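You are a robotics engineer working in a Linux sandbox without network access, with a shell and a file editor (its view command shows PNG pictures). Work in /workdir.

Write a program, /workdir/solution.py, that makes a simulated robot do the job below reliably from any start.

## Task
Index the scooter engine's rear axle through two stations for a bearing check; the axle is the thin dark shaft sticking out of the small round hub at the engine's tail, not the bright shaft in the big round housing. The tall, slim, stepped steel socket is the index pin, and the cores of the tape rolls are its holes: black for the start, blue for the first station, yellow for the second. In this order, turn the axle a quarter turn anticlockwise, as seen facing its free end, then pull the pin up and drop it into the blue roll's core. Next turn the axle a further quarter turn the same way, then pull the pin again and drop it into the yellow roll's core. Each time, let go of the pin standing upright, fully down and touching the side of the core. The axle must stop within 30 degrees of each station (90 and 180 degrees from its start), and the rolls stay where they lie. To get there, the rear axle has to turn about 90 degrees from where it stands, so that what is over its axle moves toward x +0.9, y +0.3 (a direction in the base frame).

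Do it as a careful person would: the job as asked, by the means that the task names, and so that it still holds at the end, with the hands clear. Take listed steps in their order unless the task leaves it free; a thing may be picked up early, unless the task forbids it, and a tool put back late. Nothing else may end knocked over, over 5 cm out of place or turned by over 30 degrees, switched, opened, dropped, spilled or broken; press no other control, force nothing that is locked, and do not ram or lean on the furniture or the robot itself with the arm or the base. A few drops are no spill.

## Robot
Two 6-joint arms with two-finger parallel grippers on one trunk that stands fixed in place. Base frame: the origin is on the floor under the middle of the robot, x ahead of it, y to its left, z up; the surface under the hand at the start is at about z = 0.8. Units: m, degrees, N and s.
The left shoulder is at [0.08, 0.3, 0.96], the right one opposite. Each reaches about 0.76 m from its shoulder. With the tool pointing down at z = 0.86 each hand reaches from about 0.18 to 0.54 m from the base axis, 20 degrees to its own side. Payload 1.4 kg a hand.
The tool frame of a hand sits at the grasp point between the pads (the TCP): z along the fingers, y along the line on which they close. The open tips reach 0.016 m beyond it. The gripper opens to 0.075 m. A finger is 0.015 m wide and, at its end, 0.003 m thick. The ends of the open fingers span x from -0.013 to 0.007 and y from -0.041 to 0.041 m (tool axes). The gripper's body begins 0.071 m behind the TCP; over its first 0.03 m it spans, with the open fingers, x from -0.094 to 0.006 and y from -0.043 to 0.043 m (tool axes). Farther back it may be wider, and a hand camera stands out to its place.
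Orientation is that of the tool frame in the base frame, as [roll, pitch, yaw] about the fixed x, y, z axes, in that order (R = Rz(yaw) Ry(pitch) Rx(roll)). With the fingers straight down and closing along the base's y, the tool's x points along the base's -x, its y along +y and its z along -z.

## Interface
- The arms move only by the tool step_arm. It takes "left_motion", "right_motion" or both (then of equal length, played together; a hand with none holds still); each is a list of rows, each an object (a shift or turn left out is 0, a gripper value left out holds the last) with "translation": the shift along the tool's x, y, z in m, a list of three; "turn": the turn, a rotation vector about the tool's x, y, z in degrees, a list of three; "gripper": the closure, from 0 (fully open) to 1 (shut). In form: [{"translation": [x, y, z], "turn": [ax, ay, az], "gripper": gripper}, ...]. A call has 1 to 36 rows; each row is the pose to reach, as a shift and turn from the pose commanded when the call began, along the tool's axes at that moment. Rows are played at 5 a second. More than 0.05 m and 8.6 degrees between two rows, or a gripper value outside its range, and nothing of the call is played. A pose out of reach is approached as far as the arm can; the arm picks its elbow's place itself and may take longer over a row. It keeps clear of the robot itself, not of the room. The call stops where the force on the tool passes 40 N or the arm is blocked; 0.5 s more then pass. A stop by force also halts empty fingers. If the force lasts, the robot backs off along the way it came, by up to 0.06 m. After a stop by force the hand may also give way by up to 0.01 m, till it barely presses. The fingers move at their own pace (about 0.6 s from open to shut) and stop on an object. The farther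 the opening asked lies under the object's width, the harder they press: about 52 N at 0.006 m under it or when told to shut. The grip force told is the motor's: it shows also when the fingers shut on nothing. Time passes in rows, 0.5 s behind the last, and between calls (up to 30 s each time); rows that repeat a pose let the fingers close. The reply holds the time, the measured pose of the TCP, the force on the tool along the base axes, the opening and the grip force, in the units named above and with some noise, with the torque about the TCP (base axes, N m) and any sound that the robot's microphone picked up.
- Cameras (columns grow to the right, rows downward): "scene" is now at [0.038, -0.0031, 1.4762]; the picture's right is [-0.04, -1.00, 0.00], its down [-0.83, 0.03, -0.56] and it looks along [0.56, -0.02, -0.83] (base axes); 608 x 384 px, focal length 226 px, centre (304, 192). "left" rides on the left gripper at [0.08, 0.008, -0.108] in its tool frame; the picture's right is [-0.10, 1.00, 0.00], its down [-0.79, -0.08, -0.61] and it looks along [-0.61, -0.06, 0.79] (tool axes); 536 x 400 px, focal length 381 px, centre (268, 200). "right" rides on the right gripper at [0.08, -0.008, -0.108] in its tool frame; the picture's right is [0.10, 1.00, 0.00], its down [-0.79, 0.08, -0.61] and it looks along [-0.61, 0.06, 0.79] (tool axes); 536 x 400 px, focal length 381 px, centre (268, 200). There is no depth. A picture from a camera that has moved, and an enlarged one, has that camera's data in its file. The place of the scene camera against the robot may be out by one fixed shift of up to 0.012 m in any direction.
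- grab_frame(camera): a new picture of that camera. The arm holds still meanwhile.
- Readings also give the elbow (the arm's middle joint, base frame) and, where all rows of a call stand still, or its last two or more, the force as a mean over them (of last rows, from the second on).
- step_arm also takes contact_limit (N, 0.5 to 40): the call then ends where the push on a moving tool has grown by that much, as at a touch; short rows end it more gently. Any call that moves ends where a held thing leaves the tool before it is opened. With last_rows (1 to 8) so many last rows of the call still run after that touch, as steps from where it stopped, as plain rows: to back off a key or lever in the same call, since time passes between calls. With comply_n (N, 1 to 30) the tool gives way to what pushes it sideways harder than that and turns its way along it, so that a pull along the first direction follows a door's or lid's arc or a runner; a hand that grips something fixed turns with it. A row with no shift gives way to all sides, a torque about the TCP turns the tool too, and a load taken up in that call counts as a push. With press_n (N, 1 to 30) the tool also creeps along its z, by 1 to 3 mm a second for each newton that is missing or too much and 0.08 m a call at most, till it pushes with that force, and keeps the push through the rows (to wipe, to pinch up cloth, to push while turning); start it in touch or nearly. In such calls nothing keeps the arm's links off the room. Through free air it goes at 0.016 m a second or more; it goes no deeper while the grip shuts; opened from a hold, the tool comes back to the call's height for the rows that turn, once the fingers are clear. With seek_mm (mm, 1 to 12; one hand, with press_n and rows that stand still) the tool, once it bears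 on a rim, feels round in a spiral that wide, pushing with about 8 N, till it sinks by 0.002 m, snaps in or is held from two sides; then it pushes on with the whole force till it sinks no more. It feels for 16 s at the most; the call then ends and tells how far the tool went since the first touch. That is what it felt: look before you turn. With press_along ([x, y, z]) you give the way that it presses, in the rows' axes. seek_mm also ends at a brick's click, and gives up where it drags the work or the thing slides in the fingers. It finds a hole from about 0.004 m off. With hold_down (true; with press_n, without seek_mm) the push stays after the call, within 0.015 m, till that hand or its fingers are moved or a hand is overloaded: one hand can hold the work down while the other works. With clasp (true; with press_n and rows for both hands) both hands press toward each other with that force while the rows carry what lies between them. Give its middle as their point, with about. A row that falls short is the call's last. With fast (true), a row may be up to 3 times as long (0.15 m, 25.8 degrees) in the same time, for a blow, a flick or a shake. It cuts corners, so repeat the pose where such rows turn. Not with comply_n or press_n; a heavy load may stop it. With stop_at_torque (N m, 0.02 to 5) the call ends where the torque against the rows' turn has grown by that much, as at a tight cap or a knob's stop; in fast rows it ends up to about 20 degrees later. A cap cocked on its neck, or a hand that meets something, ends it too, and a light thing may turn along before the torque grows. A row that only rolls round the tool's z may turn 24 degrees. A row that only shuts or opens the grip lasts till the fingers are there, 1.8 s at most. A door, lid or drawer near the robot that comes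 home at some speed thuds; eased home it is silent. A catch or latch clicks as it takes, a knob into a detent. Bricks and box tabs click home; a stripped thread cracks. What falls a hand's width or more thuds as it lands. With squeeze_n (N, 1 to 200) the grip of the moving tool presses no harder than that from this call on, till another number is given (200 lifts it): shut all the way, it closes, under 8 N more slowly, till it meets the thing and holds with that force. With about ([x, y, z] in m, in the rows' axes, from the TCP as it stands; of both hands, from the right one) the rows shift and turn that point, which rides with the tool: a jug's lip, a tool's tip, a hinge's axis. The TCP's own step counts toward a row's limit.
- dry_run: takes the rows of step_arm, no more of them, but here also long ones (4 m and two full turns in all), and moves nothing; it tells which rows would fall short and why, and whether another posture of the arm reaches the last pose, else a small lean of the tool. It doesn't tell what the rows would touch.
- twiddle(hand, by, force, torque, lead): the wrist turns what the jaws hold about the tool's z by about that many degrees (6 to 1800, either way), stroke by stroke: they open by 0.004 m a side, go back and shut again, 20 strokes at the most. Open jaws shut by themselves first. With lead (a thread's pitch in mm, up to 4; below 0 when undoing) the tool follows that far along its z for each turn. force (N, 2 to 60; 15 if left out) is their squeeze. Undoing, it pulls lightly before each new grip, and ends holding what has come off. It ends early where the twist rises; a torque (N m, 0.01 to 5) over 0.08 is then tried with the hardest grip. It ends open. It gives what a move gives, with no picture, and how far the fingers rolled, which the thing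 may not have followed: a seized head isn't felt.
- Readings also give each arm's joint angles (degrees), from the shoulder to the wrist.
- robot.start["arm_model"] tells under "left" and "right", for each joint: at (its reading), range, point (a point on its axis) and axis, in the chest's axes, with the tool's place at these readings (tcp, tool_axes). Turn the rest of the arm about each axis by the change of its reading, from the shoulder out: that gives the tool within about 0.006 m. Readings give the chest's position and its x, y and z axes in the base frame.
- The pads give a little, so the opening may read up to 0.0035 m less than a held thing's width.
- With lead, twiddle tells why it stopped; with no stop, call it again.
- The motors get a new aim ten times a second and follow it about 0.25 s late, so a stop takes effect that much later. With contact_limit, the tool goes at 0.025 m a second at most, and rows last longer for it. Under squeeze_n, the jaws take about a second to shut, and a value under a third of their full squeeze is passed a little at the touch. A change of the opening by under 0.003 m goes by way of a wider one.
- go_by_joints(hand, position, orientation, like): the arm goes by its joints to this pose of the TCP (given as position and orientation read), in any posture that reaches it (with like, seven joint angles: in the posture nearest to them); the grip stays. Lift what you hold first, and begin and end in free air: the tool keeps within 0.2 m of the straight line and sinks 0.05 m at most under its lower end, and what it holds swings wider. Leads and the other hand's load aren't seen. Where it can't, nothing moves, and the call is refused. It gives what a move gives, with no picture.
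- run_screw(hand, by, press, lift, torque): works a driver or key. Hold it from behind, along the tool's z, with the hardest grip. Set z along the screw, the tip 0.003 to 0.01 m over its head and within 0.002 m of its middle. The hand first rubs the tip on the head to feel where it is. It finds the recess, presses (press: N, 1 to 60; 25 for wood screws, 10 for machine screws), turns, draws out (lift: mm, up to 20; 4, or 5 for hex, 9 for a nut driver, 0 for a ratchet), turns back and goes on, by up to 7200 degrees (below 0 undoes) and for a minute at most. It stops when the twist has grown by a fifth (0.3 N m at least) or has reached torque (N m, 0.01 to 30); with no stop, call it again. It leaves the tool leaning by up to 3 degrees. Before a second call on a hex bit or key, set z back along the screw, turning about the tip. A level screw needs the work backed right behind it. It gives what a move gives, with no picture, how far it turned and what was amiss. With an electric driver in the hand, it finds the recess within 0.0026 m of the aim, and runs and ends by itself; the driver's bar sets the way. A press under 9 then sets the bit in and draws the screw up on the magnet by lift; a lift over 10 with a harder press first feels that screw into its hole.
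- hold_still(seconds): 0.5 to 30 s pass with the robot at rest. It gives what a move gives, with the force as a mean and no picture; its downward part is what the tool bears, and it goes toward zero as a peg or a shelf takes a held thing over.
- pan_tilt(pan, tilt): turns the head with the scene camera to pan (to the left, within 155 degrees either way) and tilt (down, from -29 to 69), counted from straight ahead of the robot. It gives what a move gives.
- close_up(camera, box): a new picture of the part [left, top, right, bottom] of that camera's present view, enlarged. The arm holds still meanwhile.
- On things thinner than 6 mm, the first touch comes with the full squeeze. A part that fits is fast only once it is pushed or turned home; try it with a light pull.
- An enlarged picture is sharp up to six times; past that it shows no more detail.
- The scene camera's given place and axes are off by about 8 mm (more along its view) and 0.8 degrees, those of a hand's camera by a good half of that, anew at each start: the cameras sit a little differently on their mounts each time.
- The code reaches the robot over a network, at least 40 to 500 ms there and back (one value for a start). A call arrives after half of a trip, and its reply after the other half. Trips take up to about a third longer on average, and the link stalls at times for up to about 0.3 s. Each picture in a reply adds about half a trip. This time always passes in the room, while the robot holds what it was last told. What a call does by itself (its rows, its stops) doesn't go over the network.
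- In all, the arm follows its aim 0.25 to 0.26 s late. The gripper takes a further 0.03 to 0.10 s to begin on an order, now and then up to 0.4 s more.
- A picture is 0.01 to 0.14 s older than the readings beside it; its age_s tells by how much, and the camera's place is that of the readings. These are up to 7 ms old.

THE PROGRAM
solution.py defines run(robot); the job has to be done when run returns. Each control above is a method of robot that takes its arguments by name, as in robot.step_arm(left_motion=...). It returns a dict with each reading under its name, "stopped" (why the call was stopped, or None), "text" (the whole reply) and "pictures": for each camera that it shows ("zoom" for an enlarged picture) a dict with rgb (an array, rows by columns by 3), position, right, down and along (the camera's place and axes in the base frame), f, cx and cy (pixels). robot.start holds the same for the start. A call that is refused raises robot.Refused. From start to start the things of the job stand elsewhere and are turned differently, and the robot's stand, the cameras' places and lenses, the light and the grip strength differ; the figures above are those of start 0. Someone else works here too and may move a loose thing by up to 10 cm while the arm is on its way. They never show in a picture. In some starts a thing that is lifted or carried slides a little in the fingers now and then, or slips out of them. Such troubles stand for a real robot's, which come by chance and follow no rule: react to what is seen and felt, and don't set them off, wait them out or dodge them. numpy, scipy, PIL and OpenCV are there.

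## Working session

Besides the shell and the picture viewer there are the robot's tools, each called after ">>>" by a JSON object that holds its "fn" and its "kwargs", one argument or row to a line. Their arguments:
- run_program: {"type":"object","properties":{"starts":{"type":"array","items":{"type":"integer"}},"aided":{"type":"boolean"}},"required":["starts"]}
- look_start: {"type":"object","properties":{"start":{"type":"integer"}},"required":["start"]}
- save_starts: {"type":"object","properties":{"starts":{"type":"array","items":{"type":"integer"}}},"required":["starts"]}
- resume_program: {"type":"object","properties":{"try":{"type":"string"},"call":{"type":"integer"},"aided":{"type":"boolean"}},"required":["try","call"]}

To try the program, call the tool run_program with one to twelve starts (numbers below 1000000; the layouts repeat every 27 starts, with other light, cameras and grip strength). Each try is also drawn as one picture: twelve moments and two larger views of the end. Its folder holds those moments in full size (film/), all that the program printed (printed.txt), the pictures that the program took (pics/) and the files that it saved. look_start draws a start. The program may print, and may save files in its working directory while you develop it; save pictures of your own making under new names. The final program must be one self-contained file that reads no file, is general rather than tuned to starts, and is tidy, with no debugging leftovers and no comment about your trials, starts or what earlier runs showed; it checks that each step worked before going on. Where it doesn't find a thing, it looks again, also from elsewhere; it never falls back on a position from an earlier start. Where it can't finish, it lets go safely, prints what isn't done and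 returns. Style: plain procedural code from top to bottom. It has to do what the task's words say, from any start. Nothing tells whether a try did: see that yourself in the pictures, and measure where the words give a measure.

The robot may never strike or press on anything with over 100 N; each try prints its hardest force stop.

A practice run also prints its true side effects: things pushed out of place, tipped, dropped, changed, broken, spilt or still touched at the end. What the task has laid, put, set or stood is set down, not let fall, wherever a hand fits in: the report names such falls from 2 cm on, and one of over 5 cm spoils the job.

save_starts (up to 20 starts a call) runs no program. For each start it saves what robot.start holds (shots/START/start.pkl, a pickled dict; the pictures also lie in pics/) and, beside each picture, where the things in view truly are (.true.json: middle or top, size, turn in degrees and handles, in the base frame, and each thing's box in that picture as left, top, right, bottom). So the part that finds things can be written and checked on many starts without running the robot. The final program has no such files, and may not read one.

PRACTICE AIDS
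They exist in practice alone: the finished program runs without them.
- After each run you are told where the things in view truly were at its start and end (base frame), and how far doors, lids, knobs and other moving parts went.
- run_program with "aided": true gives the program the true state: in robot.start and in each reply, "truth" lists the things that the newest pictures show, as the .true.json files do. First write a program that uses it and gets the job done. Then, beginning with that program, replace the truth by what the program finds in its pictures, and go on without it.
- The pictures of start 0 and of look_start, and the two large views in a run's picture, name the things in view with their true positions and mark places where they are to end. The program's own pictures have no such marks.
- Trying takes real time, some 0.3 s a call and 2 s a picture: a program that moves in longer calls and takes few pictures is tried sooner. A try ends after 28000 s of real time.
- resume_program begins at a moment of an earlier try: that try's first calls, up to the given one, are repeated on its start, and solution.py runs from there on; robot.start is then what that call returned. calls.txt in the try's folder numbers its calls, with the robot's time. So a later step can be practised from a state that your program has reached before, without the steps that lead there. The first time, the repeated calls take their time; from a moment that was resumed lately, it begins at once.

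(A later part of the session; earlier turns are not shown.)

```bash
cd /workdir && cat src/70_fallen.py src/75_rescue.py
```

```text
# ---------------------------------------------------------------------------------- seeing a dropped pin
# Its edges are bright or dark as the light falls, so only their directions count.

def line_directions(pic, blur, rolls):
    """The direction of a picture's lines, but for those of the rolls, as complex numbers of twice that angle."""
    down, right = np.gradient(np.stack([channel(pic, weights) for weights in np.eye(3)], -1), axis=(0, 1))
    real, imaginary, energy = (cv2.GaussianBlur(each.sum(-1), (0, 0), blur)
                               for each in (down ** 2 - right ** 2, -2 * right * down, down ** 2 + right ** 2))
    scale = energy + cv2.GaussianBlur(energy, (0, 0), 2 * blur + 2) + 2 * np.median(energy)
    for top in rolls:
        for depth, radius in ((0, ROLL_RADIUS), (0, CORE_OUTSIDE), (0, CORE_INSIDE), (ROLL_HEIGHT, ROLL_RADIUS)):
            at = project(pic, arc(pic, top - depth * UP, UP, radius, 1, 0, 90 if depth else 180, 60, GREY)[:, 0])
            cv2.polylines(scale, [at.astype(np.int32)], False, 1e6, 4)
    return np.pad(((real + 1j * imaginary) / scale)[1:-1, 1:-1], 1)


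def pin_lines():
    """Short lines on a pin along z that is seen from x: their middles, their weighted spans, and which end must face the camera."""
    lines = []
    for angle in (-90, -50, -17, 17, 50, 90):
        out, span = turned(angle * UP)[:, 0], 0.006 if abs(angle) == 90 else 0.0012
        lines += [[*(height * UP + (PIN_RADIUS if height < PIN_STEP else PIN_NECK) * out), *(span * UP), 0]
                  for height in (0.004, 0.011, 0.021, 0.028, 0.035, 0.042, 0.049, 0.058, 0.064, 0.07, 0.076)]
    round_side = (0, PIN_RADIUS, 0, 0), (0.016, PIN_RADIUS, 0, 0), (0.053, 0.0117, 0, 0), (PIN_LENGTH, PIN_RIM, 0, 0)
    on_foot = (0, PIN_RADIUS, 180, -1), (0, 0.006, 0, -1), (0, 0.006, 180, -1)
    on_top = (PIN_LENGTH, PIN_RIM, 180, 1), (PIN_LENGTH, PIN_BORE, 0, 1), (PIN_LENGTH, PIN_BORE, 180, 1)
    for height, radius, middle, end in round_side + on_foot + on_top:
        for axes in turned((middle + np.linspace(-60, 60, 7))[:, None] * UP):
            lines.append([*(height * UP + radius * axes[:, 0]), *((0.2 if end else 0.6) * radius * axes[:, 1]), end])
    lines = np.array(lines)
    return lines[:, :3] - PIN_LENGTH / 2 * UP, lines[:, 3:6], lines[:, 6]


def pin_scores(pic, field, middles, axes):
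    """How well the pin's lengthwise lines and its rings show in each of many poses."""
    points, spans, ends = pin_lines()
    sight = pic["position"] - middles
    side = unit(np.cross(axes, sight))
    frames = np.stack([np.cross(side, axes), side, axes], 1)
    at, ahead = (project(pic, middles[:, None] + each @ frames) for each in (points, points + 0.01 * spans))
    along = (ahead - at) @ [1, 1j]
    length = np.abs(along) * np.linalg.norm(sight, axis=1, keepdims=True) / (0.01 * pic["f"])
    length *= (ends == 0) | (ends * (sight * axes).sum(1, keepdims=True) > PIN_LENGTH / 2)
    u, v = np.clip(at, 0, np.array(field.shape[::-1]) - 1).astype(int).transpose(2, 0, 1)
    evidence = (field[v, u] * along.conj() / along).real * length
    lengthwise = spans[:, 2] > 0
    return np.stack([evidence[:, part].sum(1) / (length[:, part].sum(1) + doubt)
                     for part, doubt in ((lengthwise, 0.06), (~lengthwise, 0.1))], 1)


def from_rolls(points, rolls):
    """How far each point is from the side of the nearest roll, seen from above."""
    return np.linalg.norm(points[:, None, :2] - np.array(rolls)[:, :2], axis=-1).min(1) - ROLL_RADIUS


def at_rest(pic, middles, axes, rolls):
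    """The middles of pins, moved along the line of sight till the pins touch the bench or lie flat on a roll."""
    height = PIN_LENGTH / 2 * np.abs(axes[:, 2:]) + PIN_RADIUS * np.linalg.norm(axes[:, :2], axis=1, keepdims=True)
    on_roll = at_height(pic, middles, height + ROLL_HEIGHT)
    lies_on_roll = (from_rolls(on_roll, rolls) < 0.008) & (np.abs(axes[:, 2]) < 0.15)
    return np.where(lies_on_roll[:, None], on_roll, at_height(pic, middles, height))


def fit_loose(pic, middles, axes, rolls=()):
    """The pin's score, middle and axis: the best of a crowd of guesses, of which the better ones are varied ever more finely."""
    pixels = pic["f"] / np.linalg.norm(middles[0] - pic["position"])
    for size in np.geomspace(0.002, 0.0004, 10):
        field = line_directions(pic, max(size * pixels, 0.7), rolls)
        if rolls:
            middles = at_rest(pic, middles, axes, rolls)
        scores = np.concatenate([pin_scores(pic, field, middles[k:k + 2000], axes[k:k + 2000]) for k in range(0, len(axes), 2000)])
        scores = scores.min(1) + 300 * (size - 0.0004) * scores.max(1)
        best = np.argsort(-scores)[:max(len(axes) // 40, 40)]
        score, middle, axis = scores[best[0]], middles[best[0]], axes[best[0]]
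        best = np.repeat(best, 20 if len(best) > 40 else 40)
        along_sight = CHANCE.normal(0, 2 * size, (len(best), 1)) * unit(middle - pic["position"])
        middles = CHANCE.normal(middles[best] + along_sight, 0.6 * size)
        axes = unit(CHANCE.normal(axes[best], 25 * size))
    return score, middle, axis


def change_at(bot, view, points):
    """For each row of points, how much their colours have changed since the head's first view."""
    change = colours(view, points) - colours(bot.first_view, points)
    return np.linalg.norm(change, axis=-1).mean(1)


def spot_pin(bot, view, rolls):
    """The pin's foot and axis as the head camera sees them, upright in a core or where the bench has changed; or None."""
    places = bench_places(PIN_RADIUS)
    places = places[(from_rolls(places, rolls) < 0.18) & in_view(view, places) & in_view(bot.first_view, places)]
    guesses = [(top, CHANCE.normal(top + 0.021 * UP, 0.004, (8000, 3)), unit(CHANCE.normal(UP, 0.04, (8000, 3)))) for top in rolls]
    for place in best_places(places, change_at(bot, view, places[:, None] + ring(np.zeros(3), UP, 0.01, 1, 8, GREY)[:, 0]), 5, 0.4):
        axes = CHANCE.normal(size=(300000, 3))
        axes[:, 2] = np.abs(axes[:, 2]) * CHANCE.choice([0, 0, 1, 1, 30], len(axes))
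        axes = unit(axes)
        middles = at_rest(view, place + CHANCE.uniform(-0.04, 0.04, axes.shape), axes, rolls)
        best = np.argsort(-change_at(bot, view, middles[:, None] + axes[:, None] * np.linspace(-0.034, 0.034, 5)[:, None]))[:20000]
        guesses.append((place, middles[best], axes[best]))
    fits = [fit_loose(enlarged(bot, "scene", view, place, 0.08), middles, axes, rolls) for place, middles, axes in guesses]
    DBG('spot pin', *[f'\n       {mm(g[0])} {f[0]:.3f} {mm(f[1])} {f[2].round(2)}' for g, f in zip(guesses, fits)])
    score, middle, axis = max(fits, key=lambda found: found[0])
    return (middle - PIN_LENGTH / 2 * axis, axis) if score > 0.14 else None


def see_loose(bot, hand, foot, axis, spread):
    """The foot and axis of a dropped pin that is about here, as the hand sees them.

    One picture shows distance and lean poorly, so the smaller the spread, the less of the change in them is believed.
    """
    middle = foot + PIN_LENGTH / 2 * axis
    for spread in spread + np.array([0, 0.006, 0.012]):
        pic = hand_picture(bot, hand, middle, PIN_LENGTH / 2 + 3 * spread)
        score, seen, seen_axis = fit_loose(pic, CHANCE.normal(middle, spread, (40000, 3)), unit(CHANCE.normal(axis, 0.08, (40000, 3))))
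        DBG('loose', score, mm(seen), seen_axis, mm(seen - middle))
        if score > 0.12 and seen_axis @ axis > 0.95:
            sight, doubt = unit(seen - pic["position"]), max(1 - spread / 0.013, 0)
            axis = unit(seen_axis + doubt * (axis - seen_axis))
            return seen + doubt * ((middle - seen) @ sight) * sight - PIN_LENGTH / 2 * axis, axis
    raise Trouble("the hand did not find the dropped pin")


# ---------------------------------------------------------------------------------- standing a fallen pin up
# A plan has the hand, the tool's azimuth and tilt, the pin's lean toward that azimuth, the place of the pads
# (height on the pin, aside), and the azimuth and lean with which the pin is set down again.

def pads_at(point, azimuth, tilt, back=0.0):
    """The tool's pose with its pads round a point, or so far back from that."""
    axes = pointing_down(azimuth, tilt)
    return point - (PAD + back) * axes[:, 2], axes


def lean_of(axis, near):
    """A pin's azimuth, within 90 degrees of near, and its lean toward that azimuth."""
    half_turns, off = divmod(np.degrees(np.arctan2(axis[1], axis[0])) - near + 90, 180)
    return near + off - 90, np.degrees(np.arccos(axis[2])) * (-1) ** half_turns


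def righting(plan, start, end, count):
    """The tool's poses that turn the lifted pin, just over the rolls, while the pads go from over start to over end."""
    poses = []
    for point, azimuth, lean in zip(*(np.linspace(*ends, count) for ends in
                                      ((start, end), (plan.azimuth, plan.end_azimuth), (plan.lean, plan.end_lean)))):
        height = 0.035 + plan.height * np.cos(np.radians(lean)) + PIN_RADIUS * abs(np.sin(np.radians(lean)))
        poses.append(pads_at(np.r_[point[:2], BENCH + height], azimuth, plan.tilt + plan.lean - lean))
    return poses


def finger_room(pose, rolls):
    """How far the half open fingers can keep from the rolls at this pose, and how far aside they must be for that."""
    place, axes = pose
    fingers = place + np.array([[flare * up - 0.0056, side * (NARROW / 2 + 0.003 + 0.24 * up), FINGERTIP - up]
                                for flare in (-0.8, 0.28) for side in (-1, 1) for up in (0, 0.01, 0.02, 0.035, 0.05)]) @ axes.T
    low = fingers[fingers[:, 2] < BENCH + ROLL_HEIGHT + 0.004]
    return max(((from_rolls(low + aside * axes[:, 1], rolls).min(initial=0.01), aside * axes[:, 1]) for aside in (0, 0.005, -0.005)),
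               key=lambda each: each[0])


def plan_righting(bot, foot, axis, end, rolls):
    """The plan with most room. A pin that cannot be stood up as it lies is first laid across the arm's way."""
    plans = []
    for hand in bot.free_hands:
        out = azimuth_of(hand, foot)
        for near in (out - 60, out + 60):
            azimuth, lean = lean_of(axis, near)
            ways = [(tilt, 0.066, turn, 0, 1.0)
                    for tilt in range(-32, 41, 8) for turn in range(-120, 121, 15) if abs(tilt + lean) < 61]
            ways += [(tilt, height, turn, lean, 0.25 - 4 * abs(height - PIN_LENGTH / 2))
                     for tilt in (0, 12, 24) for height in np.arange(0.008, 0.073, 0.008) for turn in (-90, -70, 70, 90)]
            for tilt, height, turn, end_lean, worth in ways:
                point = foot + height * axis
                clear, aside = finger_room(pads_at(point, azimuth, tilt), rolls)
                plan = SimpleNamespace(hand=hand, azimuth=azimuth, tilt=tilt, lean=lean, height=height, aside=aside,
                                       end_azimuth=out + turn, end_lean=end_lean)
                poses = [pads_at(point, azimuth, tilt, back) for back in (0, 0.07)] + righting(plan, point, end, 5)
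                plan.room = min(room(hand, poses), 4500 * clear)
                plans.append((worth * plan.room, plan))
    return max(plans, key=lambda each: each[0])[1]


def stand_up(bot, foot, axis, rolls):
    """Take up a pin that lies or leans, turn it and set it down on the bench beside where it was."""
    places = bench_places(0.0)
    detour = np.linalg.norm(places - foot, axis=1) + 2 * np.abs(places[:, 0] - np.mean(rolls, axis=0)[0])
    end = places[np.argmax(np.minimum(from_rolls(places, rolls), 0.05) - 0.1 * detour)]
    plan = plan_righting(bot, foot, axis, end, rolls)
    DBG('plan', plan, mm(end))
    if plan.room < 5:
        raise Trouble("the pin has fallen where no hand can take it")
    hand, shift = plan.hand, end - foot - plan.height * axis
    calibrate(bot, hand)
    reach_out(bot, hand, pads_at(foot + plan.height * axis, plan.azimuth, plan.tilt, 0.07))
    for spread, back in ((0.013, 0.035), (0.005, 0.0)):
        foot, axis = see_loose(bot, hand, foot, axis, spread)
        point = foot + plan.height * axis + plan.aside
        grip = pads_at(point, lean_of(axis, plan.azimuth)[0], plan.tilt, back)
        set_fingers(bot, hand, NARROW, NARROW)
        if not settle(bot, hand, grip, 0.002, 2) or np.linalg.norm(grip[0] - measured(bot, hand)[0]) > 0.008:
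            raise Trouble("the hand met something at the fallen pin")
        st(bot, hand, 'near')
    close_on_pin(bot, hand)
    way = righting(plan, point, point + shift, 40)
    play(bot, hand, straight(bot.aim[hand], way[0], 0.008) + way[1:])
    st(bot, hand, 'righted')
    lower_till_touch(bot, hand)
    let_go(bot, hand, NARROW if plan.end_lean else OPENING)
    withdraw(bot, hand)


def find_pin(bot):
    """Look for the pin and stand it up if it has fallen over. Returns the colour of its roll, if it is in one, and the place."""
    for _ in range(4):
        rolls = {colour: look_for(bot, f"the {colour} roll", spot_roll, colour) for colour in TAPE_COLOUR}
        foot, axis = look_for(bot, "the pin", spot_pin, list(rolls.values()))
        DBG('found', mm(foot), axis, mm(list(rolls.values()))); st(bot, 'left', 'found')
        if axis[2] > 0.92:
            top = flat(foot + PIN_LENGTH / 2 * axis) + (BENCH + ROLL_HEIGHT) * UP
            colour = min(rolls, key=lambda name: np.linalg.norm(rolls[name] - top))
            return (colour, rolls[colour]) if np.linalg.norm(rolls[colour] - top) < 0.012 else (None, top)
        stand_up(bot, foot, axis, list(rolls.values()))
    raise Trouble("the pin does not stay upright")
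```

>>> {"fn": "run_program", "kwargs": {
  "starts": [1,4,7,10,13,16],
  "aided": true
}}

```text
start 1: the program ran to its end; ended at 310 s after 200 calls; force stops 0; side effects: none; picture: runs/036_start1/film.png
truly, at the start (base frame, m): rear axle middle [0.708, -0.087, 0.909], turned to 0.0 degrees (shut 0.0, open 360.0); deep socket middle [0.4, 0.25, 0.84], turned -90.0 degrees; insulating tape middle [0.344, 0.126, 0.809], turned -45.0 degrees; insulating tape middle [0.356, 0.014, 0.809], turned 30.0 degrees; lighter flint wheel middle [0.276, -0.437, 0.865], turned to -0.0 degrees (shut 0.0, open 360.0); lighter gas key middle [0.271, -0.439, 0.859], slid to -0.0 (shut 0.0, open 0.003); lighter middle [0.279, -0.437, 0.834], turned -165.0 degrees; clear box lid middle [0.331, -0.603, 0.854], turned to 69.0 degrees (shut 0.0, open 170.0); engine spark plug middle [0.354, -0.296, 1.173], turned to 0.0 degrees (shut 0.0, open 360.0); insulating tape middle [0.4, 0.25, 0.809], turned -90.0 degrees; centre stand middle [0.362, -0.256, 0.905], turned to -0.0 degrees (shut 85.0, open 0.0); ratchet middle [0.388, -0.522, 0.811], turned 129.0 degrees; clear plastic box middle [0.313, -0.62, 0.811], turned 132.0 degrees; crankcase bolt middle [0.406, -0.233, 1.082], turned -161.0 degrees; ratchet socket middle [0.447, -0.565, 0.811], turned to 0.0 degrees (shut 0.0, open 360.0); grease brush middle [0.58, 0.34, 0.808], turned 2.0 degrees
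truly, at the end (base frame, m): rear axle middle [0.708, -0.087, 0.909], turned to 0.0 degrees (shut 0.0, open 360.0); deep socket middle [0.361, 0.014, 0.84], turned -130.0 degrees; insulating tape middle [0.342, 0.13, 0.809], turned -46.0 degrees; insulating tape middle [0.356, 0.011, 0.809], turned 29.0 degrees; lighter flint wheel middle [0.276, -0.437, 0.865], turned to -0.0 degrees (shut 0.0, open 360.0); lighter gas key middle [0.271, -0.439, 0.859], slid to -0.0 (shut 0.0, open 0.003); lighter middle [0.279, -0.437, 0.834], turned -165.0 degrees; centre stand middle [0.362, -0.256, 0.905], turned to -0.0 degrees (shut 85.0, open 0.0); engine spark plug middle [0.354, -0.296, 1.173], turned to 0.0 degrees (shut 0.0, open 360.0); insulating tape middle [0.393, 0.252, 0.809], turned -89.0 degrees; ratchet middle [0.388, -0.522, 0.811], turned 129.0 degrees; crankcase bolt middle [0.452, -0.207, 1.145], turned -161.0 degrees; crankshaft middle [0.464, -0.178, 1.063], turned to 0.0 degrees (shut 0.0, open 360.0); clear plastic box middle [0.313, -0.62, 0.811], turned 132.0 degrees; long string of old sealant middle [0.454, -0.253, 0.802]; short string of old sealant middle [0.461, -0.248, 0.802]
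truly, parts that move: rear axle turns from 0 (shut) to 360 (open) degrees: 0 at the start, 0 to 0 on the way, 0 at the end; lighter flint wheel turns from 0 (shut) to 360 (open) degrees: -0 at the start, -0 to -0 on the way, -0 at the end; lighter gas key slides from 0 (shut) to 3 (open) mm: -0 at the start, -0 to -0 on the way, -0 at the end; clear box lid turns from 0 (shut) to 170 (open) degrees: 69 at the start, 69 to 69 on the way, 69 at the end; engine spark plug turns from 0 (shut) to 360 (open) degrees: 0 at the start, 0 to 0 on the way, 0 at the end; centre stand turns from 85 (shut) to 0 (open) degrees: -0 at the start, -0 to -0 on the way, -0 at the end; ratchet socket turns from 0 (shut) to 360 (open) degrees: 0 at the start, 0 to 0 on the way, 0 at the end; crankshaft turns from 0 (shut) to 360 (open) degrees: 0 at the start, 0 to 0 on the way, 0 at the end
Trouble: the pin has slid too far in the fingers
Trouble: the pin does not touch the core's side
Done.

start 4: the program ran to its end; ended at 562 s after 375 calls; force stops 0; side effects: none; picture: runs/036_start4/film.png
truly, at the start (base frame, m): rear axle middle [0.758, -0.387, 0.909], turned to 0.0 degrees (shut 0.0, open 360.0); deep socket middle [0.45, -0.05, 0.84], turned -90.0 degrees; insulating tape middle [0.353, -0.15, 0.809], turned 175.0 degrees; insulating tape middle [0.376, -0.257, 0.809], turned -133.0 degrees; grey hose middle [0.584, -0.308, 0.844]; battery pack latch middle [0.595, 0.35, 0.831], turned to -0.0 degrees (shut 0.0, open 14.0); gearbox cover middle [0.597, 0.239, 0.807], turned -86.0 degrees; centre stand middle [0.412, -0.556, 0.905], turned to -0.0 degrees (shut 85.0, open 0.0); battery pack middle [0.65, 0.35, 0.822], turned -90.0 degrees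; insulating tape middle [0.45, -0.05, 0.809], turned -90.0 degrees; crankshaft middle [0.514, -0.478, 1.063], turned to 0.0 degrees (shut 0.0, open 360.0); blue rag middle [0.616, 0.458, 0.803], its own corners [[0.544, 0.514, 0.803], [0.564, 0.386, 0.803], [0.69, 0.402, 0.805], [0.671, 0.53, 0.804]], 100% lying open; long string of old sealant middle [0.504, -0.553, 0.802]; water pump pliers middle [0.631, -0.534, 0.809], turned -90.0 degrees; pliers handle middle [0.628, -0.518, 0.81], turned to -0.0 degrees (shut -3.0, open 28.0); new spark plug middle [0.59, 0.547, 0.81], turned -82.0 degrees
truly, at the end (base frame, m): rear axle middle [0.758, -0.387, 0.909], turned to 0.0 degrees (shut 0.0, open 360.0); deep socket middle [0.379, -0.252, 0.84], turned 117.0 degrees; insulating tape middle [0.362, -0.138, 0.809], turned 173.0 degrees; insulating tape middle [0.377, -0.257, 0.809], turned -131.0 degrees; centre stand middle [0.412, -0.556, 0.905], turned to -0.0 degrees (shut 85.0, open 0.0); crankcase bolt middle [0.456, -0.533, 1.082], turned -161.0 degrees; crankshaft middle [0.514, -0.478, 1.063], turned to 0.0 degrees (shut 0.0, open 360.0); crankcase bolt middle [0.502, -0.507, 1.145], turned -161.0 degrees; crankcase bolt middle [0.555, -0.491, 1.102], turned -161.0 degrees; crankcase bolt middle [0.539, -0.496, 1.154], turned -161.0 degrees; lighter flint wheel middle [0.326, -0.737, 0.865], turned to -0.0 degrees (shut 0.0, open 360.0); lighter gas key middle [0.321, -0.739, 0.859], slid to -0.0 (shut 0.0, open 0.003); crankcase bolt middle [0.535, -0.532, 1.182], turned -161.0 degrees; long string of old sealant middle [0.504, -0.553, 0.802]; short string of old sealant middle [0.511, -0.548, 0.802]; lighter middle [0.329, -0.737, 0.834], turned -165.0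 degrees
truly, parts that move: rear axle turns from 0 (shut) to 360 (open) degrees: 0 at the start, 0 to 0 on the way, 0 at the end; battery pack latch turns from 0 (shut) to 14 (open) degrees: -0 at the start, -0 to -0 on the way, -0 at the end; centre stand turns from 85 (shut) to 0 (open) degrees: -0 at the start, -0 to -0 on the way, -0 at the end; crankshaft turns from 0 (shut) to 360 (open) degrees: 0 at the start, 0 to 0 on the way, 0 at the end; pliers handle turns from -3 (shut) to 28 (open) degrees: -0 at the start, -0 to -0 on the way, -0 at the end; ultrasonic cleaner start button slides from 0 (shut) to 3 (open) mm: -0 at the start, -0 to -0 on the way, -0 at the end; lighter flint wheel turns from 0 (shut) to 360 (open) degrees: -0 at the start, -0 to -0 on the way, -0 at the end; lighter gas key slides from 0 (shut) to 3 (open) mm: -0 at the start, -0 to -0 on the way, -0 at the end
Trouble: the pin has slid too far in the fingers
Trouble: the pin has slipped out of the fingers
Trouble: the pin does not stay upright
Done.

start 7: the program ran to its end; ended at 225 s after 143 calls; force stops 0; side effects: none; picture: runs/036_start7/film.png
truly, at the start (base frame, m): rear axle middle [0.708, -0.137, 0.909], turned to 0.0 degrees (shut 0.0, open 360.0); deep socket middle [0.4, 0.2, 0.84], turned -90.0 degrees; insulating tape middle [0.362, 0.073, 0.809], turned 34.0 degrees; insulating tape middle [0.304, -0.049, 0.809], turned -174.0 degrees; lighter flint wheel middle [0.276, -0.487, 0.865], turned to -0.0 degrees (shut 0.0, open 360.0); lighter gas key middle [0.271, -0.489, 0.859], slid to -0.0 (shut 0.0, open 0.003); lighter middle [0.279, -0.487, 0.834], turned -165.0 degrees; engine spark plug middle [0.354, -0.346, 1.173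], turned to 0.0 degrees (shut 0.0, open 360.0); centre stand middle [0.362, -0.306, 0.905], turned to -0.0 degrees (shut 85.0, open 0.0); insulating tape middle [0.4, 0.2, 0.809], turned -90.0 degrees; clear box lid middle [0.331, -0.653, 0.854], turned to 69.0 degrees (shut 0.0, open 170.0); ratchet middle [0.388, -0.572, 0.811], turned 129.0 degrees; clear plastic box middle [0.313, -0.67, 0.811], turned 132.0 degrees; crankshaft middle [0.464, -0.228, 1.063], turned to 0.0 degrees (shut 0.0, open 360.0); ratchet reversing lever middle [0.424, -0.63, 0.81], turned to 25.0 degrees (shut -25.0, open 25.0); grease brush middle [0.58, 0.29, 0.808], turned 2.0 degrees
truly, at the end (base frame, m): rear axle middle [0.708, -0.137, 0.909], turned to 0.0 degrees (shut 0.0, open 360.0); deep socket middle [0.348, 0.202, 0.838], turned -84.0 degrees; insulating tape middle [0.362, 0.073, 0.809], turned 34.0 degrees; insulating tape middle [0.304, -0.049, 0.809], turned -174.0 degrees; lighter flint wheel middle [0.276, -0.487, 0.865], turned to -0.0 degrees (shut 0.0, open 360.0); lighter gas key middle [0.271, -0.489, 0.859], slid to -0.0 (shut 0.0, open 0.003); centre stand middle [0.362, -0.306, 0.905], turned to -0.0 degrees (shut 85.0, open 0.0); engine spark plug middle [0.354, -0.346, 1.173], turned to 0.0 degrees (shut 0.0, open 360.0); lighter middle [0.279, -0.487, 0.834], turned -165.0 degrees; crankshaft middle [0.464, -0.228, 1.063], turned to 0.0 degrees (shut 0.0, open 360.0); insulating tape middle [0.367, 0.203, 0.809], turned -89.0 degrees; long string of old sealant middle [0.454, -0.303, 0.802]; ratchet middle [0.388, -0.572, 0.811], turned 129.0 degrees; short string of old sealant middle [0.461, -0.298, 0.802]; clear box lid middle [0.331, -0.653, 0.854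], turned to 69.0 degrees (shut 0.0, open 170.0); clear plastic box middle [0.313, -0.67, 0.811], turned 132.0 degrees
truly, parts that move: rear axle turns from 0 (shut) to 360 (open) degrees: 0 at the start, 0 to 0 on the way, 0 at the end; lighter flint wheel turns from 0 (shut) to 360 (open) degrees: -0 at the start, -0 to -0 on the way, -0 at the end; lighter gas key slides from 0 (shut) to 3 (open) mm: -0 at the start, -0 to -0 on the way, -0 at the end; engine spark plug turns from 0 (shut) to 360 (open) degrees: 0 at the start, 0 to 0 on the way, 0 at the end; centre stand turns from 85 (shut) to 0 (open) degrees: -0 at the start, -0 to -0 on the way, -0 at the end; clear box lid turns from 0 (shut) to 170 (open) degrees: 69 at the start, 69 to 69 on the way, 69 at the end; crankshaft turns from 0 (shut) to 360 (open) degrees: 0 at the start, 0 to 0 on the way, 0 at the end; ratchet reversing lever turns from -25 (shut) to 25 (open) degrees: 25 at the start, 25 to 25 on the way, 25 at the end
Trouble: the pin has slipped out of the fingers
Trouble: the hand did not find the dropped pin
Trouble: the hand did not find the dropped pin
Trouble: the hand did not find the dropped pin
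Trouble: the hand did not find the dropped pin
Not done: moving the pin to the blue roll, turning the axle to the second station, moving the pin to the yellow roll

start 10: the program ran to its end; ended at 291 s after 171 calls; force stops 1, the hardest at 40 N; side effects: none; picture: runs/036_start10/film.png
truly, at the start (base frame, m): rear axle middle [0.708, -0.187, 0.909], turned to 0.0 degrees (shut 0.0, open 360.0); deep socket middle [0.4, 0.15, 0.84], turned -90.0 degrees; insulating tape middle [0.377, 0.056, 0.809], turned 38.0 degrees; insulating tape middle [0.299, -0.11, 0.809], turned -173.0 degrees; centre stand middle [0.362, -0.356, 0.905], turned to -0.0 degrees (shut 85.0, open 0.0); short string of old sealant middle [0.461, -0.348, 0.802]; insulating tape middle [0.4, 0.15, 0.809], turned -90.0 degrees; long string of old sealant middle [0.454, -0.353, 0.802]; grey hose middle [0.534, -0.108, 0.844]; grease brush middle [0.58, 0.24, 0.808], turned 2.0 degrees; water pump pliers middle [0.581, -0.334, 0.809], turned -90.0 degrees; gearbox cover middle [0.547, 0.439, 0.807], turned -86.0 degrees; pliers handle middle [0.578, -0.318, 0.81], turned to -0.0 degrees (shut -3.0, open 28.0); piston middle [0.62, 0.29, 0.823], turned -70.0 degrees; scooter engine middle [0.581, -0.376, 1.034], turned -161.0 degrees; carburettor float bowl middle [0.65, 0.37, 0.813], turned -78.0 degrees
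truly, at the end (base frame, m): rear axle middle [0.708, -0.187, 0.909], turned to 0.0 degrees (shut 0.0, open 360.0); insulating tape middle [0.377, 0.056, 0.809], turned 38.0 degrees; insulating tape middle [0.299, -0.11, 0.809], turned -173.0 degrees; centre stand middle [0.362, -0.356, 0.905], turned to -0.0 degrees (shut 85.0, open 0.0); engine spark plug middle [0.354, -0.396, 1.173], turned to 0.0 degrees (shut 0.0, open 360.0); lighter flint wheel middle [0.276, -0.537, 0.865], turned to -0.0 degrees (shut 0.0, open 360.0); lighter gas key middle [0.271, -0.539, 0.859], slid to -0.0 (shut 0.0, open 0.003); lighter middle [0.279, -0.537, 0.834], turned -165.0 degrees; crankshaft middle [0.464, -0.278, 1.063], turned to 0.0 degrees (shut 0.0, open 360.0); long string of old sealant middle [0.454, -0.353, 0.802]; short string of old sealant middle [0.461, -0.348, 0.802]; insulating tape middle [0.399, 0.15, 0.809], turned -90.0 degrees; ratchet middle [0.388, -0.622, 0.811], turned 129.0 degrees; scooter engine middle [0.581, -0.376, 1.034], turned -161.0 degrees; clear box lid middle [0.331, -0.703, 0.854], turned to 69.0 degrees (shut 0.0, open 170.0); water pump pliers middle [0.581, -0.334, 0.809], turned -90.0 degrees
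truly, parts that move: rear axle turns from 0 (shut) to 360 (open) degrees: 0 at the start, 0 to 0 on the way, 0 at the end; centre stand turns from 85 (shut) to 0 (open) degrees: -0 at the start, -0 to -0 on the way, -0 at the end; pliers handle turns from -3 (shut) to 28 (open) degrees: -0 at the start, -0 to -0 on the way, -0 at the end; battery pack latch turns from 0 (shut) to 14 (open) degrees: -0 at the start, -0 to -0 on the way, -0 at the end; clear box lid turns from 0 (shut) to 170 (open) degrees: 69 at the start, 69 to 69 on the way, 69 at the end; engine spark plug turns from 0 (shut) to 360 (open) degrees: 0 at the start, 0 to 0 on the way, 0 at the end; crankshaft turns from 0 (shut) to 360 (open) degrees: 0 at the start, 0 to 0 on the way, 0 at the end; ratchet socket turns from 0 (shut) to 360 (open) degrees: 0 at the start, 0 to 0 on the way, 0 at the end
Trouble: the blue roll is not where it was
Trouble: the hand did not find the dropped pin
Trouble: the right arm was stopped on its way
Trouble: the hand did not find the dropped pin
Trouble: the pin does not stand in the yellow roll
Not done: moving the pin to the blue roll, turning the axle to the second station, moving the pin to the yellow roll

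start 13: the program ran to its end; ended at 209 s after 159 calls; force stops 0; side effects: none; picture: runs/036_start13/film.png
truly, at the start (base frame, m): rear axle middle [0.708, -0.137, 0.909], turned to 0.0 degrees (shut 0.0, open 360.0); deep socket middle [0.4, 0.2, 0.84], turned -90.0 degrees; insulating tape middle [0.425, 0.047, 0.809], turned -84.0 degrees; insulating tape middle [0.346, -0.043, 0.809], turned -8.0 degrees; lighter flint wheel middle [0.276, -0.487, 0.865], turned to -0.0 degrees (shut 0.0, open 360.0); lighter gas key middle [0.271, -0.489, 0.859], slid to -0.0 (shut 0.0, open 0.003); lighter middle [0.279, -0.487, 0.834], turned -165.0 degrees; engine spark plug middle [0.354, -0.346, 1.173], turned to 0.0 degrees (shut 0.0, open 360.0); centre stand middle [0.362, -0.306, 0.905], turned to -0.0 degrees (shut 85.0, open 0.0); crankcase bolt middle [0.406, -0.283, 1.082], turned -161.0 degrees; insulating tape middle [0.4, 0.2, 0.809], turned -90.0 degrees; clear box lid middle [0.331, -0.653, 0.854], turned to 69.0 degrees (shut 0.0, open 170.0); ratchet middle [0.388, -0.572, 0.811], turned 129.0 degrees; crankcase bolt middle [0.452, -0.257, 1.145], turned -161.0 degrees; clear plastic box middle [0.313, -0.67, 0.811], turned 132.0 degrees; crankshaft middle [0.464, -0.228, 1.063], turned to 0.0 degrees (shut 0.0, open 360.0)
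truly, at the end (base frame, m): rear axle middle [0.708, -0.137, 0.909], turned to 0.0 degrees (shut 0.0, open 360.0); deep socket middle [0.349, -0.04, 0.84], turned -132.0 degrees; insulating tape middle [0.42, 0.045, 0.809], turned -82.0 degrees; insulating tape middle [0.345, -0.044, 0.809], turned -8.0 degrees; lighter flint wheel middle [0.276, -0.487, 0.865], turned to -0.0 degrees (shut 0.0, open 360.0); lighter gas key middle [0.271, -0.489, 0.859], slid to -0.0 (shut 0.0, open 0.003); centre stand middle [0.362, -0.306, 0.905], turned to -0.0 degrees (shut 85.0, open 0.0); engine spark plug middle [0.354, -0.346, 1.173], turned to 0.0 degrees (shut 0.0, open 360.0); lighter middle [0.279, -0.487, 0.834], turned -165.0 degrees; crankcase bolt middle [0.406, -0.283, 1.082], turned -161.0 degrees; crankshaft middle [0.464, -0.228, 1.063], turned to 0.0 degrees (shut 0.0, open 360.0); crankcase bolt middle [0.452, -0.257, 1.145], turned -161.0 degrees; insulating tape middle [0.396, 0.201, 0.809], turned -90.0 degrees; long string of old sealant middle [0.454, -0.303, 0.802]; ratchet middle [0.388, -0.572, 0.811], turned 129.0 degrees; short string of old sealant middle [0.461, -0.298, 0.802]
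truly, parts that move: rear axle turns from 0 (shut) to 360 (open) degrees: 0 at the start, 0 to 0 on the way, 0 at the end; lighter flint wheel turns from 0 (shut) to 360 (open) degrees: -0 at the start, -0 to -0 on the way, -0 at the end; lighter gas key slides from 0 (shut) to 3 (open) mm: -0 at the start, -0 to -0 on the way, -0 at the end; engine spark plug turns from 0 (shut) to 360 (open) degrees: 0 at the start, 0 to 0 on the way, 0 at the end; centre stand turns from 85 (shut) to 0 (open) degrees: -0 at the start, -0 to -0 on the way, -0 at the end; clear box lid turns from 0 (shut) to 170 (open) degrees: 69 at the start, 69 to 69 on the way, 69 at the end; crankshaft turns from 0 (shut) to 360 (open) degrees: 0 at the start, 0 to 0 on the way, 0 at the end; ratchet reversing lever turns from -25 (shut) to 25 (open) degrees: 25 at the start, 25 to 25 on the way, 25 at the end
Trouble: the pin has slid too far in the fingers
Done.

start 16: the program ran to its end; ended at 404 s after 234 calls; force stops 0; side effects: none; picture: runs/036_start16/film.png
truly, at the start (base frame, m): rear axle middle [0.708, -0.137, 0.909], turned to 0.0 degrees (shut 0.0, open 360.0); deep socket middle [0.4, 0.2, 0.84], turned -90.0 degrees; insulating tape middle [0.334, 0.114, 0.809], turned 37.0 degrees; insulating tape middle [0.378, -0.024, 0.809], turned 180.0 degrees; lighter flint wheel middle [0.276, -0.487, 0.865], turned to -0.0 degrees (shut 0.0, open 360.0); lighter gas key middle [0.271, -0.489, 0.859], slid to -0.0 (shut 0.0, open 0.003); lighter middle [0.279, -0.487, 0.834], turned -165.0 degrees; centre stand middle [0.362, -0.306, 0.905], turned to -0.0 degrees (shut 85.0, open 0.0); crankcase bolt middle [0.406, -0.283, 1.082], turned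 -161.0 degrees; insulating tape middle [0.4, 0.2, 0.809], turned -90.0 degrees; clear box lid middle [0.331, -0.653, 0.854], turned to 69.0 degrees (shut 0.0, open 170.0); ratchet middle [0.388, -0.572, 0.811], turned 129.0 degrees; crankcase bolt middle [0.46, -0.259, 1.025], turned -161.0 degrees; crankcase bolt middle [0.452, -0.257, 1.145], turned -161.0 degrees; clear plastic box middle [0.313, -0.67, 0.811], turned 132.0 degrees; crankshaft middle [0.464, -0.228, 1.063], turned to 0.0 degrees (shut 0.0, open 360.0)
truly, at the end (base frame, m): rear axle middle [0.708, -0.137, 0.909], turned to 0.0 degrees (shut 0.0, open 360.0); deep socket middle [0.381, -0.025, 0.84], turned -22.0 degrees; insulating tape middle [0.321, 0.114, 0.809], turned 39.0 degrees; insulating tape middle [0.376, -0.026, 0.809], turned 179.0 degrees; lighter flint wheel middle [0.276, -0.487, 0.865], turned to -0.0 degrees (shut 0.0, open 360.0); lighter gas key middle [0.271, -0.489, 0.859], slid to -0.0 (shut 0.0, open 0.003); centre stand middle [0.362, -0.306, 0.905], turned to -0.0 degrees (shut 85.0, open 0.0); lighter middle [0.279, -0.487, 0.834], turned -165.0 degrees; engine spark plug middle [0.354, -0.346, 1.173], turned to 0.0 degrees (shut 0.0, open 360.0); crankcase bolt middle [0.406, -0.283, 1.082], turned -161.0 degrees; crankshaft middle [0.464, -0.228, 1.063], turned to 0.0 degrees (shut 0.0, open 360.0); crankcase bolt middle [0.452, -0.257, 1.145], turned -161.0 degrees; insulating tape middle [0.396, 0.201, 0.809], turned -90.0 degrees; long string of old sealant middle [0.454, -0.303, 0.802]; ratchet middle [0.388, -0.572, 0.811], turned 129.0 degrees; short string of old sealant middle [0.461, -0.298, 0.802]
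truly, parts that move: rear axle turns from 0 (shut) to 360 (open) degrees: 0 at the start, 0 to 0 on the way, 0 at the end; lighter flint wheel turns from 0 (shut) to 360 (open) degrees: -0 at the start, -0 to -0 on the way, -0 at the end; lighter gas key slides from 0 (shut) to 3 (open) mm: -0 at the start, -0 to -0 on the way, -0 at the end; centre stand turns from 85 (shut) to 0 (open) degrees: -0 at the start, -0 to -0 on the way, -0 at the end; clear box lid turns from 0 (shut) to 170 (open) degrees: 69 at the start, 69 to 69 on the way, 69 at the end; crankshaft turns from 0 (shut) to 360 (open) degrees: 0 at the start, 0 to 0 on the way, 0 at the end; ratchet reversing lever turns from -25 (shut) to 25 (open) degrees: 25 at the start, 25 to 25 on the way, 25 at the end; engine spark plug turns from 0 (shut) to 360 (open) degrees: 0 at the start, 0 to 0 on the way, 0 at the end
Trouble: the pin has slid too far in the fingers
Trouble: the pin has slipped out of the fingers
Done.
```

```bash
cd /workdir && grep -n -A200 DROP runs/036_start10/log.txt | cut -c1-260 | head -120
```

```text
28:DROP 1 0.027 4 t 42.8 None ANG 0.0 off [-0.2  1.7 -1.6] [-0.5 -0.1 -0.5] F [-3.2, 3.0, 0.1] gap 0.0156 52.4 [0.368, 0.07, 0.86] 3 [[0.377, 0.056], [0.299, -0.11], [0.399, 0.15]]
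29-    roll blue 0.422 0.471 [379.   42.7 823.7] [-2.5  2.4] tape [-0.19 -0.05  0.38] black
30-    roll blue 0.426 0.478 [379.3  43.  823.7] [-2.4  2.2] tape [-0.21 -0.03  0.38] black
31-TROUBLE the blue roll is not where it was
32-lower 884.4 890.9 [4.3, -2.6, 2.7]
33-STOP stopped in row 1 (left hand): the held thing left the tool; the commanded pose is now the measured one []
34-open     t 53.1 None ANG 0.0 off [ 0.1  0.1 -0. ] [0. 0. 0.] F [-0.2, -0.4, 0.5] gap 0.075 0.1 [0.33, 0.876, 0.812] 90 [[0.377, 0.056], [0.299, -0.11], [0.399, 0.15]]
35-    spot black [0.66  0.375 0.819] 0.212 [0.44 0.8  1.01]
36-    spot black [0.405 0.155 0.819] 0.819 [0.15 0.75 1.23]
37-    spot blue [0.39  0.06  0.819] 0.846 [0.91 0.15 1.18]
38-    spot yellow [ 0.31  -0.105  0.819] 0.737 [1.23 1.17 0.07]
39-    spot pin 
40-       [407.4 155.9 819. ] 0.038 [405.7 153.3 841.8] [0.32 0.04 0.95] 
41-       [385.4  61.9 819. ] 0.047 [376.5  62.3 841.7] [-0.32  0.17  0.93] 
42-       [ 308.  -102.8  819. ] 0.070 [294.8 -98.6 841.3] [-0.32  0.3   0.9 ] 
43-       [440.  165.  812.1] 0.073 [389.3 146.7 839.9] [-0.56 -0.08  0.83] 
44-       [390.  155.  812.1] 0.075 [388.  148.4 840.3] [-0.53 -0.05  0.85]
45-    spot pin 
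46-       [407.4 155.9 819. ] 0.068 [397.4 154.6 841.4] [-0.39  0.14  0.91] 
47-       [385.4  61.9 819. ] 0.084 [374.3  55.7 841.1] [-0.46 -0.02  0.89] 
48-       [ 308.  -102.8  819. ] 0.136 [ 298.3 -103.7  841.5] [-0.39 -0.05  0.92] 
49-       [440.  165.  812.1] 0.114 [396.5 140.7 838.3] [-0.64 -0.12  0.76] 
50-       [ 320.  -110.   812.1] 0.132 [ 298.3 -103.7  841.4] [-0.42 -0.04  0.91] 
51-       [395.   55.  812.1] 0.115 [375.1  55.7 839.7] [-0.48 -0.32  0.82] 
52-       [ 270.  -275.   812.1] 0.126 [ 273.2 -266.8  821.6] [ 0.97 -0.04  0.25] 
53-       [200.  -65.  812.1] 0.151 [201.2 -67.3 813.4] [-0.06  1.    0.03]
54-    found [ 203.6 -107.2  812.1] [-0.0619  0.9975  0.0333] [[ 407.4  155.9  819. ]
55- [ 385.4   61.9  819. ]
56- [ 308.  -102.8  819. ]]
57-found    t 76.0 None ANG 0.0 off [-0.  -0.4 -1.4] [-0.1 -0.1  0.4] F [0.6, 0.1, 1.3] gap 0.075 0.0 [0.331, 0.895, 0.812] 90 [[0.377, 0.056], [0.299, -0.11], [0.399, 0.15]]
58-    plan namespace(hand='right', azimuth=np.float64(93.55085725097501), tilt=0, lean=np.float64(88.0924978856097), height=np.float64(0.04), aside=array([-0., -0.,  0.]), end_azimuth=np.float64(-36.68590458259481), end_lean=np.float64(88.0924978856097), room
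59-    calib right None [-5.   6.6  1.3] 0.816
60-    loose 0.205 [191.1 -34.3 832.6] [0.0537 0.9282 0.3682] [-10.1  33.   19.2]
61-    loose 0.202 [191.5 -34.4 832.8] [0.0551 0.9245 0.3772] [-9.7 32.9 19.3]
62-    loose 0.197 [190.9 -34.5 832.7] [0.0508 0.9244 0.3779] [-10.3  32.8  19.2]
63-TROUBLE the hand did not find the dropped pin
64-    spot black [0.66  0.375 0.819] 0.212 [0.54 0.77 0.85]
65-    spot black [0.405 0.155 0.819] 0.819 [0.18 0.76 1.25]
66-    spot blue [0.385 0.06  0.819] 0.843 [0.93 0.16 1.19]
67-    spot yellow [ 0.31  -0.105  0.819] 0.744 [1.22 1.18 0.11]
68-    spot pin 
69-       [407.4 155.9 819. ] 0.033 [396.8 155.6 841.4] [-0.39  0.15  0.91] 
70-       [385.6  61.6 819. ] 0.041 [368.4  57.  841.7] [-0.16  0.31  0.94] 
71-       [ 307.5 -102.8  819. ] 0.062 [294.5 -98.9 841.5] [-0.29  0.26  0.92] 
72-       [440.  165.  812.1] 0.074 [389.4 146.3 839.8] [-0.56 -0.09  0.82] 
73-       [390.  155.  812.1] 0.073 [388.1 148.4 840.3] [-0.53 -0.05  0.85]
74-    spot pin 
75-       [407.4 155.9 819. ] 0.072 [398.1 154.7 841.6] [-0.36  0.11  0.93] 
76-       [385.6  61.6 819. ] 0.075 [376.4  59.8 841.8] [-0.33  0.05  0.94] 
77-       [ 307.5 -102.8  819. ] 0.130 [ 298.2 -104.1  841.4] [-0.42 -0.04  0.91] 
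78-       [440.  165.  812.1] 0.122 [396.5 140.9 838.1] [-0.64 -0.12  0.75] 
79-       [395.   55.  812.1] 0.126 [375.1  55.6 839.3] [-0.5  -0.33  0.8 ] 
80-       [ 330.  -120.   812.1] 0.135 [ 298.2 -103.7  841.4] [-0.42 -0.05  0.91] 
81-       [200.  -20.  812.1] 0.130 [197.4 -34.1 829.5] [-0.16  0.87  0.47] 
82-       [ 270.  -275.   812.1] 0.125 [ 273.  -266.8  823.1] [ 0.95 -0.09  0.29]
83-    spot pin 
84-       [407.4 155.9 819. ] 0.073 [394.3 154.  841.6] [-0.37  0.08  0.93] 
85-       [385.6  61.6 819. ] 0.085 [373.1  60.8 841.5] [-0.39  0.09  0.92] 
86-       [ 307.5 -102.8  819. ] 0.108 [298.3 -96.9 841.3] [-0.3  0.3  0.9] 
87-       [415.  155.  812.1] 0.119 [386.  154.5 839.8] [-0.46 -0.33  0.82] 
88-       [ 255.  -270.   812.1] 0.133 [ 281.2 -249.2  841.1] [-0.19  0.42  0.89] 
89-       [ 315.  -105.   812.1] 0.115 [291.5 -94.9 841.4] [-0.27  0.33  0.91] 
90-       [ 350.  -305.   812.1] 0.147 [ 402.  -308.   817.1] [ 0.62  0.77 -0.13] 
91-       [365.   65.  812.1] 0.117 [367.   64.2 840.1] [-0.51 -0.21  0.83]
92-    found [ 377.  -338.8  822.2] [ 0.6249  0.7702 -0.1276] [[ 407.4  155.9  819. ]
93- [ 385.6   61.6  819. ]
94- [ 307.5 -102.8  819. ]]
95-found    t 154.3 None ANG 0.0 off [ 0.5 -0.  -0.7] [-0.2 -0.   0.2] F [0.2, 0.1, 0.3] gap 0.075 0.0 [0.331, 0.895, 0.812] 90 [[0.377, 0.056], [0.299, -0.11], [0.399, 0.15]]
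96-    plan namespace(hand='right', azimuth=np.float64(50.94882405247478), tilt=0, lean=np.float64(97.33193259520084), height=np.float64(0.04), aside=array([-0.,  0.,  0.]), end_azimuth=np.float64(-96.98225991191144), end_lean=np.float64(97.33193259520084), ro
97-STOP stopped in row 12 (right hand): the force on the tool passed its limit at 40 N (the readings are from after the stop); the commanded pose is now the measured one []
98-TROUBLE the right arm was stopped on its way
99-    spot black [0.66  0.375 0.819] 0.227 [0.42 0.84 1.02]
100-    spot black [0.405 0.155 0.819] 0.815 [0.19 0.74 1.22]
101-    spot blue [0.385 0.06  0.819] 0.844 [0.91 0.14 1.18]
102-    spot yellow [ 0.31  -0.105  0.819] 0.741 [1.23 1.19 0.1 ]
103-    spot pin 
104-       [407.4 155.9 819. ] 0.040 [398.4 159.9 841.7] [-0.16  0.31  0.94] 
105-       [385.6  61.6 819. ] 0.054 [369.5  58.  840.7] [-0.5   0.06  0.86] 
106-       [ 308.  -102.8  819. ] 0.064 [294.9 -98.4 841.4] [-0.41  0.02  0.91] 
107-       [440.  165.  812.1] 0.069 [388.6 147.4 840.3] [-0.53 -0.07  0.85] 
108-       [390.  155.  812.1] 0.068 [388.3 147.9 840.3] [-0.53 -0.05  0.85]
109-    spot pin 
110-       [407.4 155.9 819. ] 0.073 [397.7 154.8 841.5] [-0.37  0.12  0.92] 
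111-       [385.6  61.6 819. ] 0.069 [373.   60.7 841.4] [-0.34 -0.23  0.91] 
112-       [ 308.  -102.8  819. ] 0.131 [ 298.3 -104.4  841.6] [-0.37 -0.06  0.93] 
113-       [440.  165.  812.1] 0.117 [396.4 140.9 838.5] [-0.63 -0.13  0.77] 
114-       [395.   55.  812.1] 0.119 [375.2  56.3 839.8] [-0.48 -0.3   0.82] 
115-       [ 320.  -110.   812.1] 0.136 [ 298.5 -104.   841.5] [-0.4  -0.05  0.92] 
116-       [200.  -15.  812.1] 0.151 [200.6  12.4 812.6] [-0.01 -1.    0.01] 
117-       [ 270.  -270.   812.1] 0.120 [ 273.4 -268.6  822. ] [ 0.96 -0.05  0.26]
118-    found [201.   52.4 812.1] [-0.0114 -0.9999  0.0127] [[ 407.4  155.9  819. ]
119- [ 385.6   61.6  819. ]
120- [ 308.  -102.8  819. ]]
121-found    t 198.0 None ANG 0.0 off [ 0.4 -0.1 -0.7] [-0.2 -0.   0.2] F [0.1, -0.7, 0.0] gap 0.075 0.1 [0.331, 0.895, 0.812] 90 [[0.377, 0.056], [0.299, -0.11], [0.399, 0.15]]
122-    plan namespace(hand='right', azimuth=np.float64(89.34943913106841), tilt=32, lean=np.float64(-89.27185345715256), height=0.066, aside=array([-0.,  0.,  0.]), end_azimuth=np.float64(158.19134617255256), end_lean=0, room=np.float64(31.765442082972463)) [
123-    loose 0.085 [175.5   6.2 863.9] [ 0.0584 -0.993   0.1024] [-25.1  -6.2  51.3]
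124-    loose 0.109 [175.3  33.  863.8] [ 0.0824 -0.9878  0.1323] [-25.3  20.6  51.2]
125-    loose 0.119 [177.4 108.3 867. ] [ 0.0182 -0.9997  0.0139] [-23.2  95.8  54.4]
126-TROUBLE the hand did not find the dropped pin
127-    spot black [0.66  0.375 0.819] 0.224 [0.47 0.81 0.95]
128-    spot black [0.405 0.155 0.819] 0.813 [0.21 0.71 1.2 ]
129-    spot blue [0.39  0.065 0.819] 0.843 [0.93 0.16 1.2 ]
130-    spot yellow [ 0.31  -0.105  0.819] 0.738 [1.22 1.17 0.1 ]
131-    spot pin 
132-       [407.4 155.9 819. ] 0.035 [396.7 158.  841.8] [-0.19  0.27  0.95] 
133-       [385.4  61.5 819. ] 0.043 [375.9  62.7 841.6] [-0.32  0.19  0.93] 
134-       [ 307.5 -102.8  819. ] 0.039 [ 297.3 -105.2  841.7] [-0.32 -0.17  0.93] 
135-       [440.  165.  812.1] 0.073 [388.4 147.9 840.3] [-0.53 -0.06  0.84] 
136-       [390.  155.  812.1] 0.067 [388.2 148.5 840.5] [-0.51 -0.06  0.86]
137-    spot pin 
138-       [407.4 155.9 819. ] 0.078 [394.7 147.6 841.3] [-0.43 -0.08  0.9 ] 
139-       [385.4  61.5 819. ] 0.076 [376.2  59.6 841.7] [-0.33  0.03  0.94] 
140-       [ 307.5 -102.8  819. ] 0.132 [ 298.5 -104.1  841.5] [-0.4  -0.05  0.91] 
141-       [440.  165.  812.1] 0.126 [396.5 140.9 838.3] [-0.64 -0.12  0.76] 
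142-       [395.   55.  812.1] 0.117 [374.9  56.2 839.9] [-0.47 -0.3   0.83] 
143-       [ 320.  -110.   812.1] 0.140 [ 298.6 -104.7  841.6] [-0.37 -0.06  0.93] 
144-       [ 270.  -275.   812.1] 0.130 [ 273.6 -267.3  821.4] [ 0.97 -0.05  0.24] 
145-       [200.  -20.  812.1] 0.122 [197.7 -34.2 829.4] [-0.13  0.87  0.47]
146-    found [ 313.6 -102.3  804.6] [-0.3743 -0.0583  0.9255] [[ 407.4  155.9  819. ]
147- [ 385.4   61.5  819. ]
```

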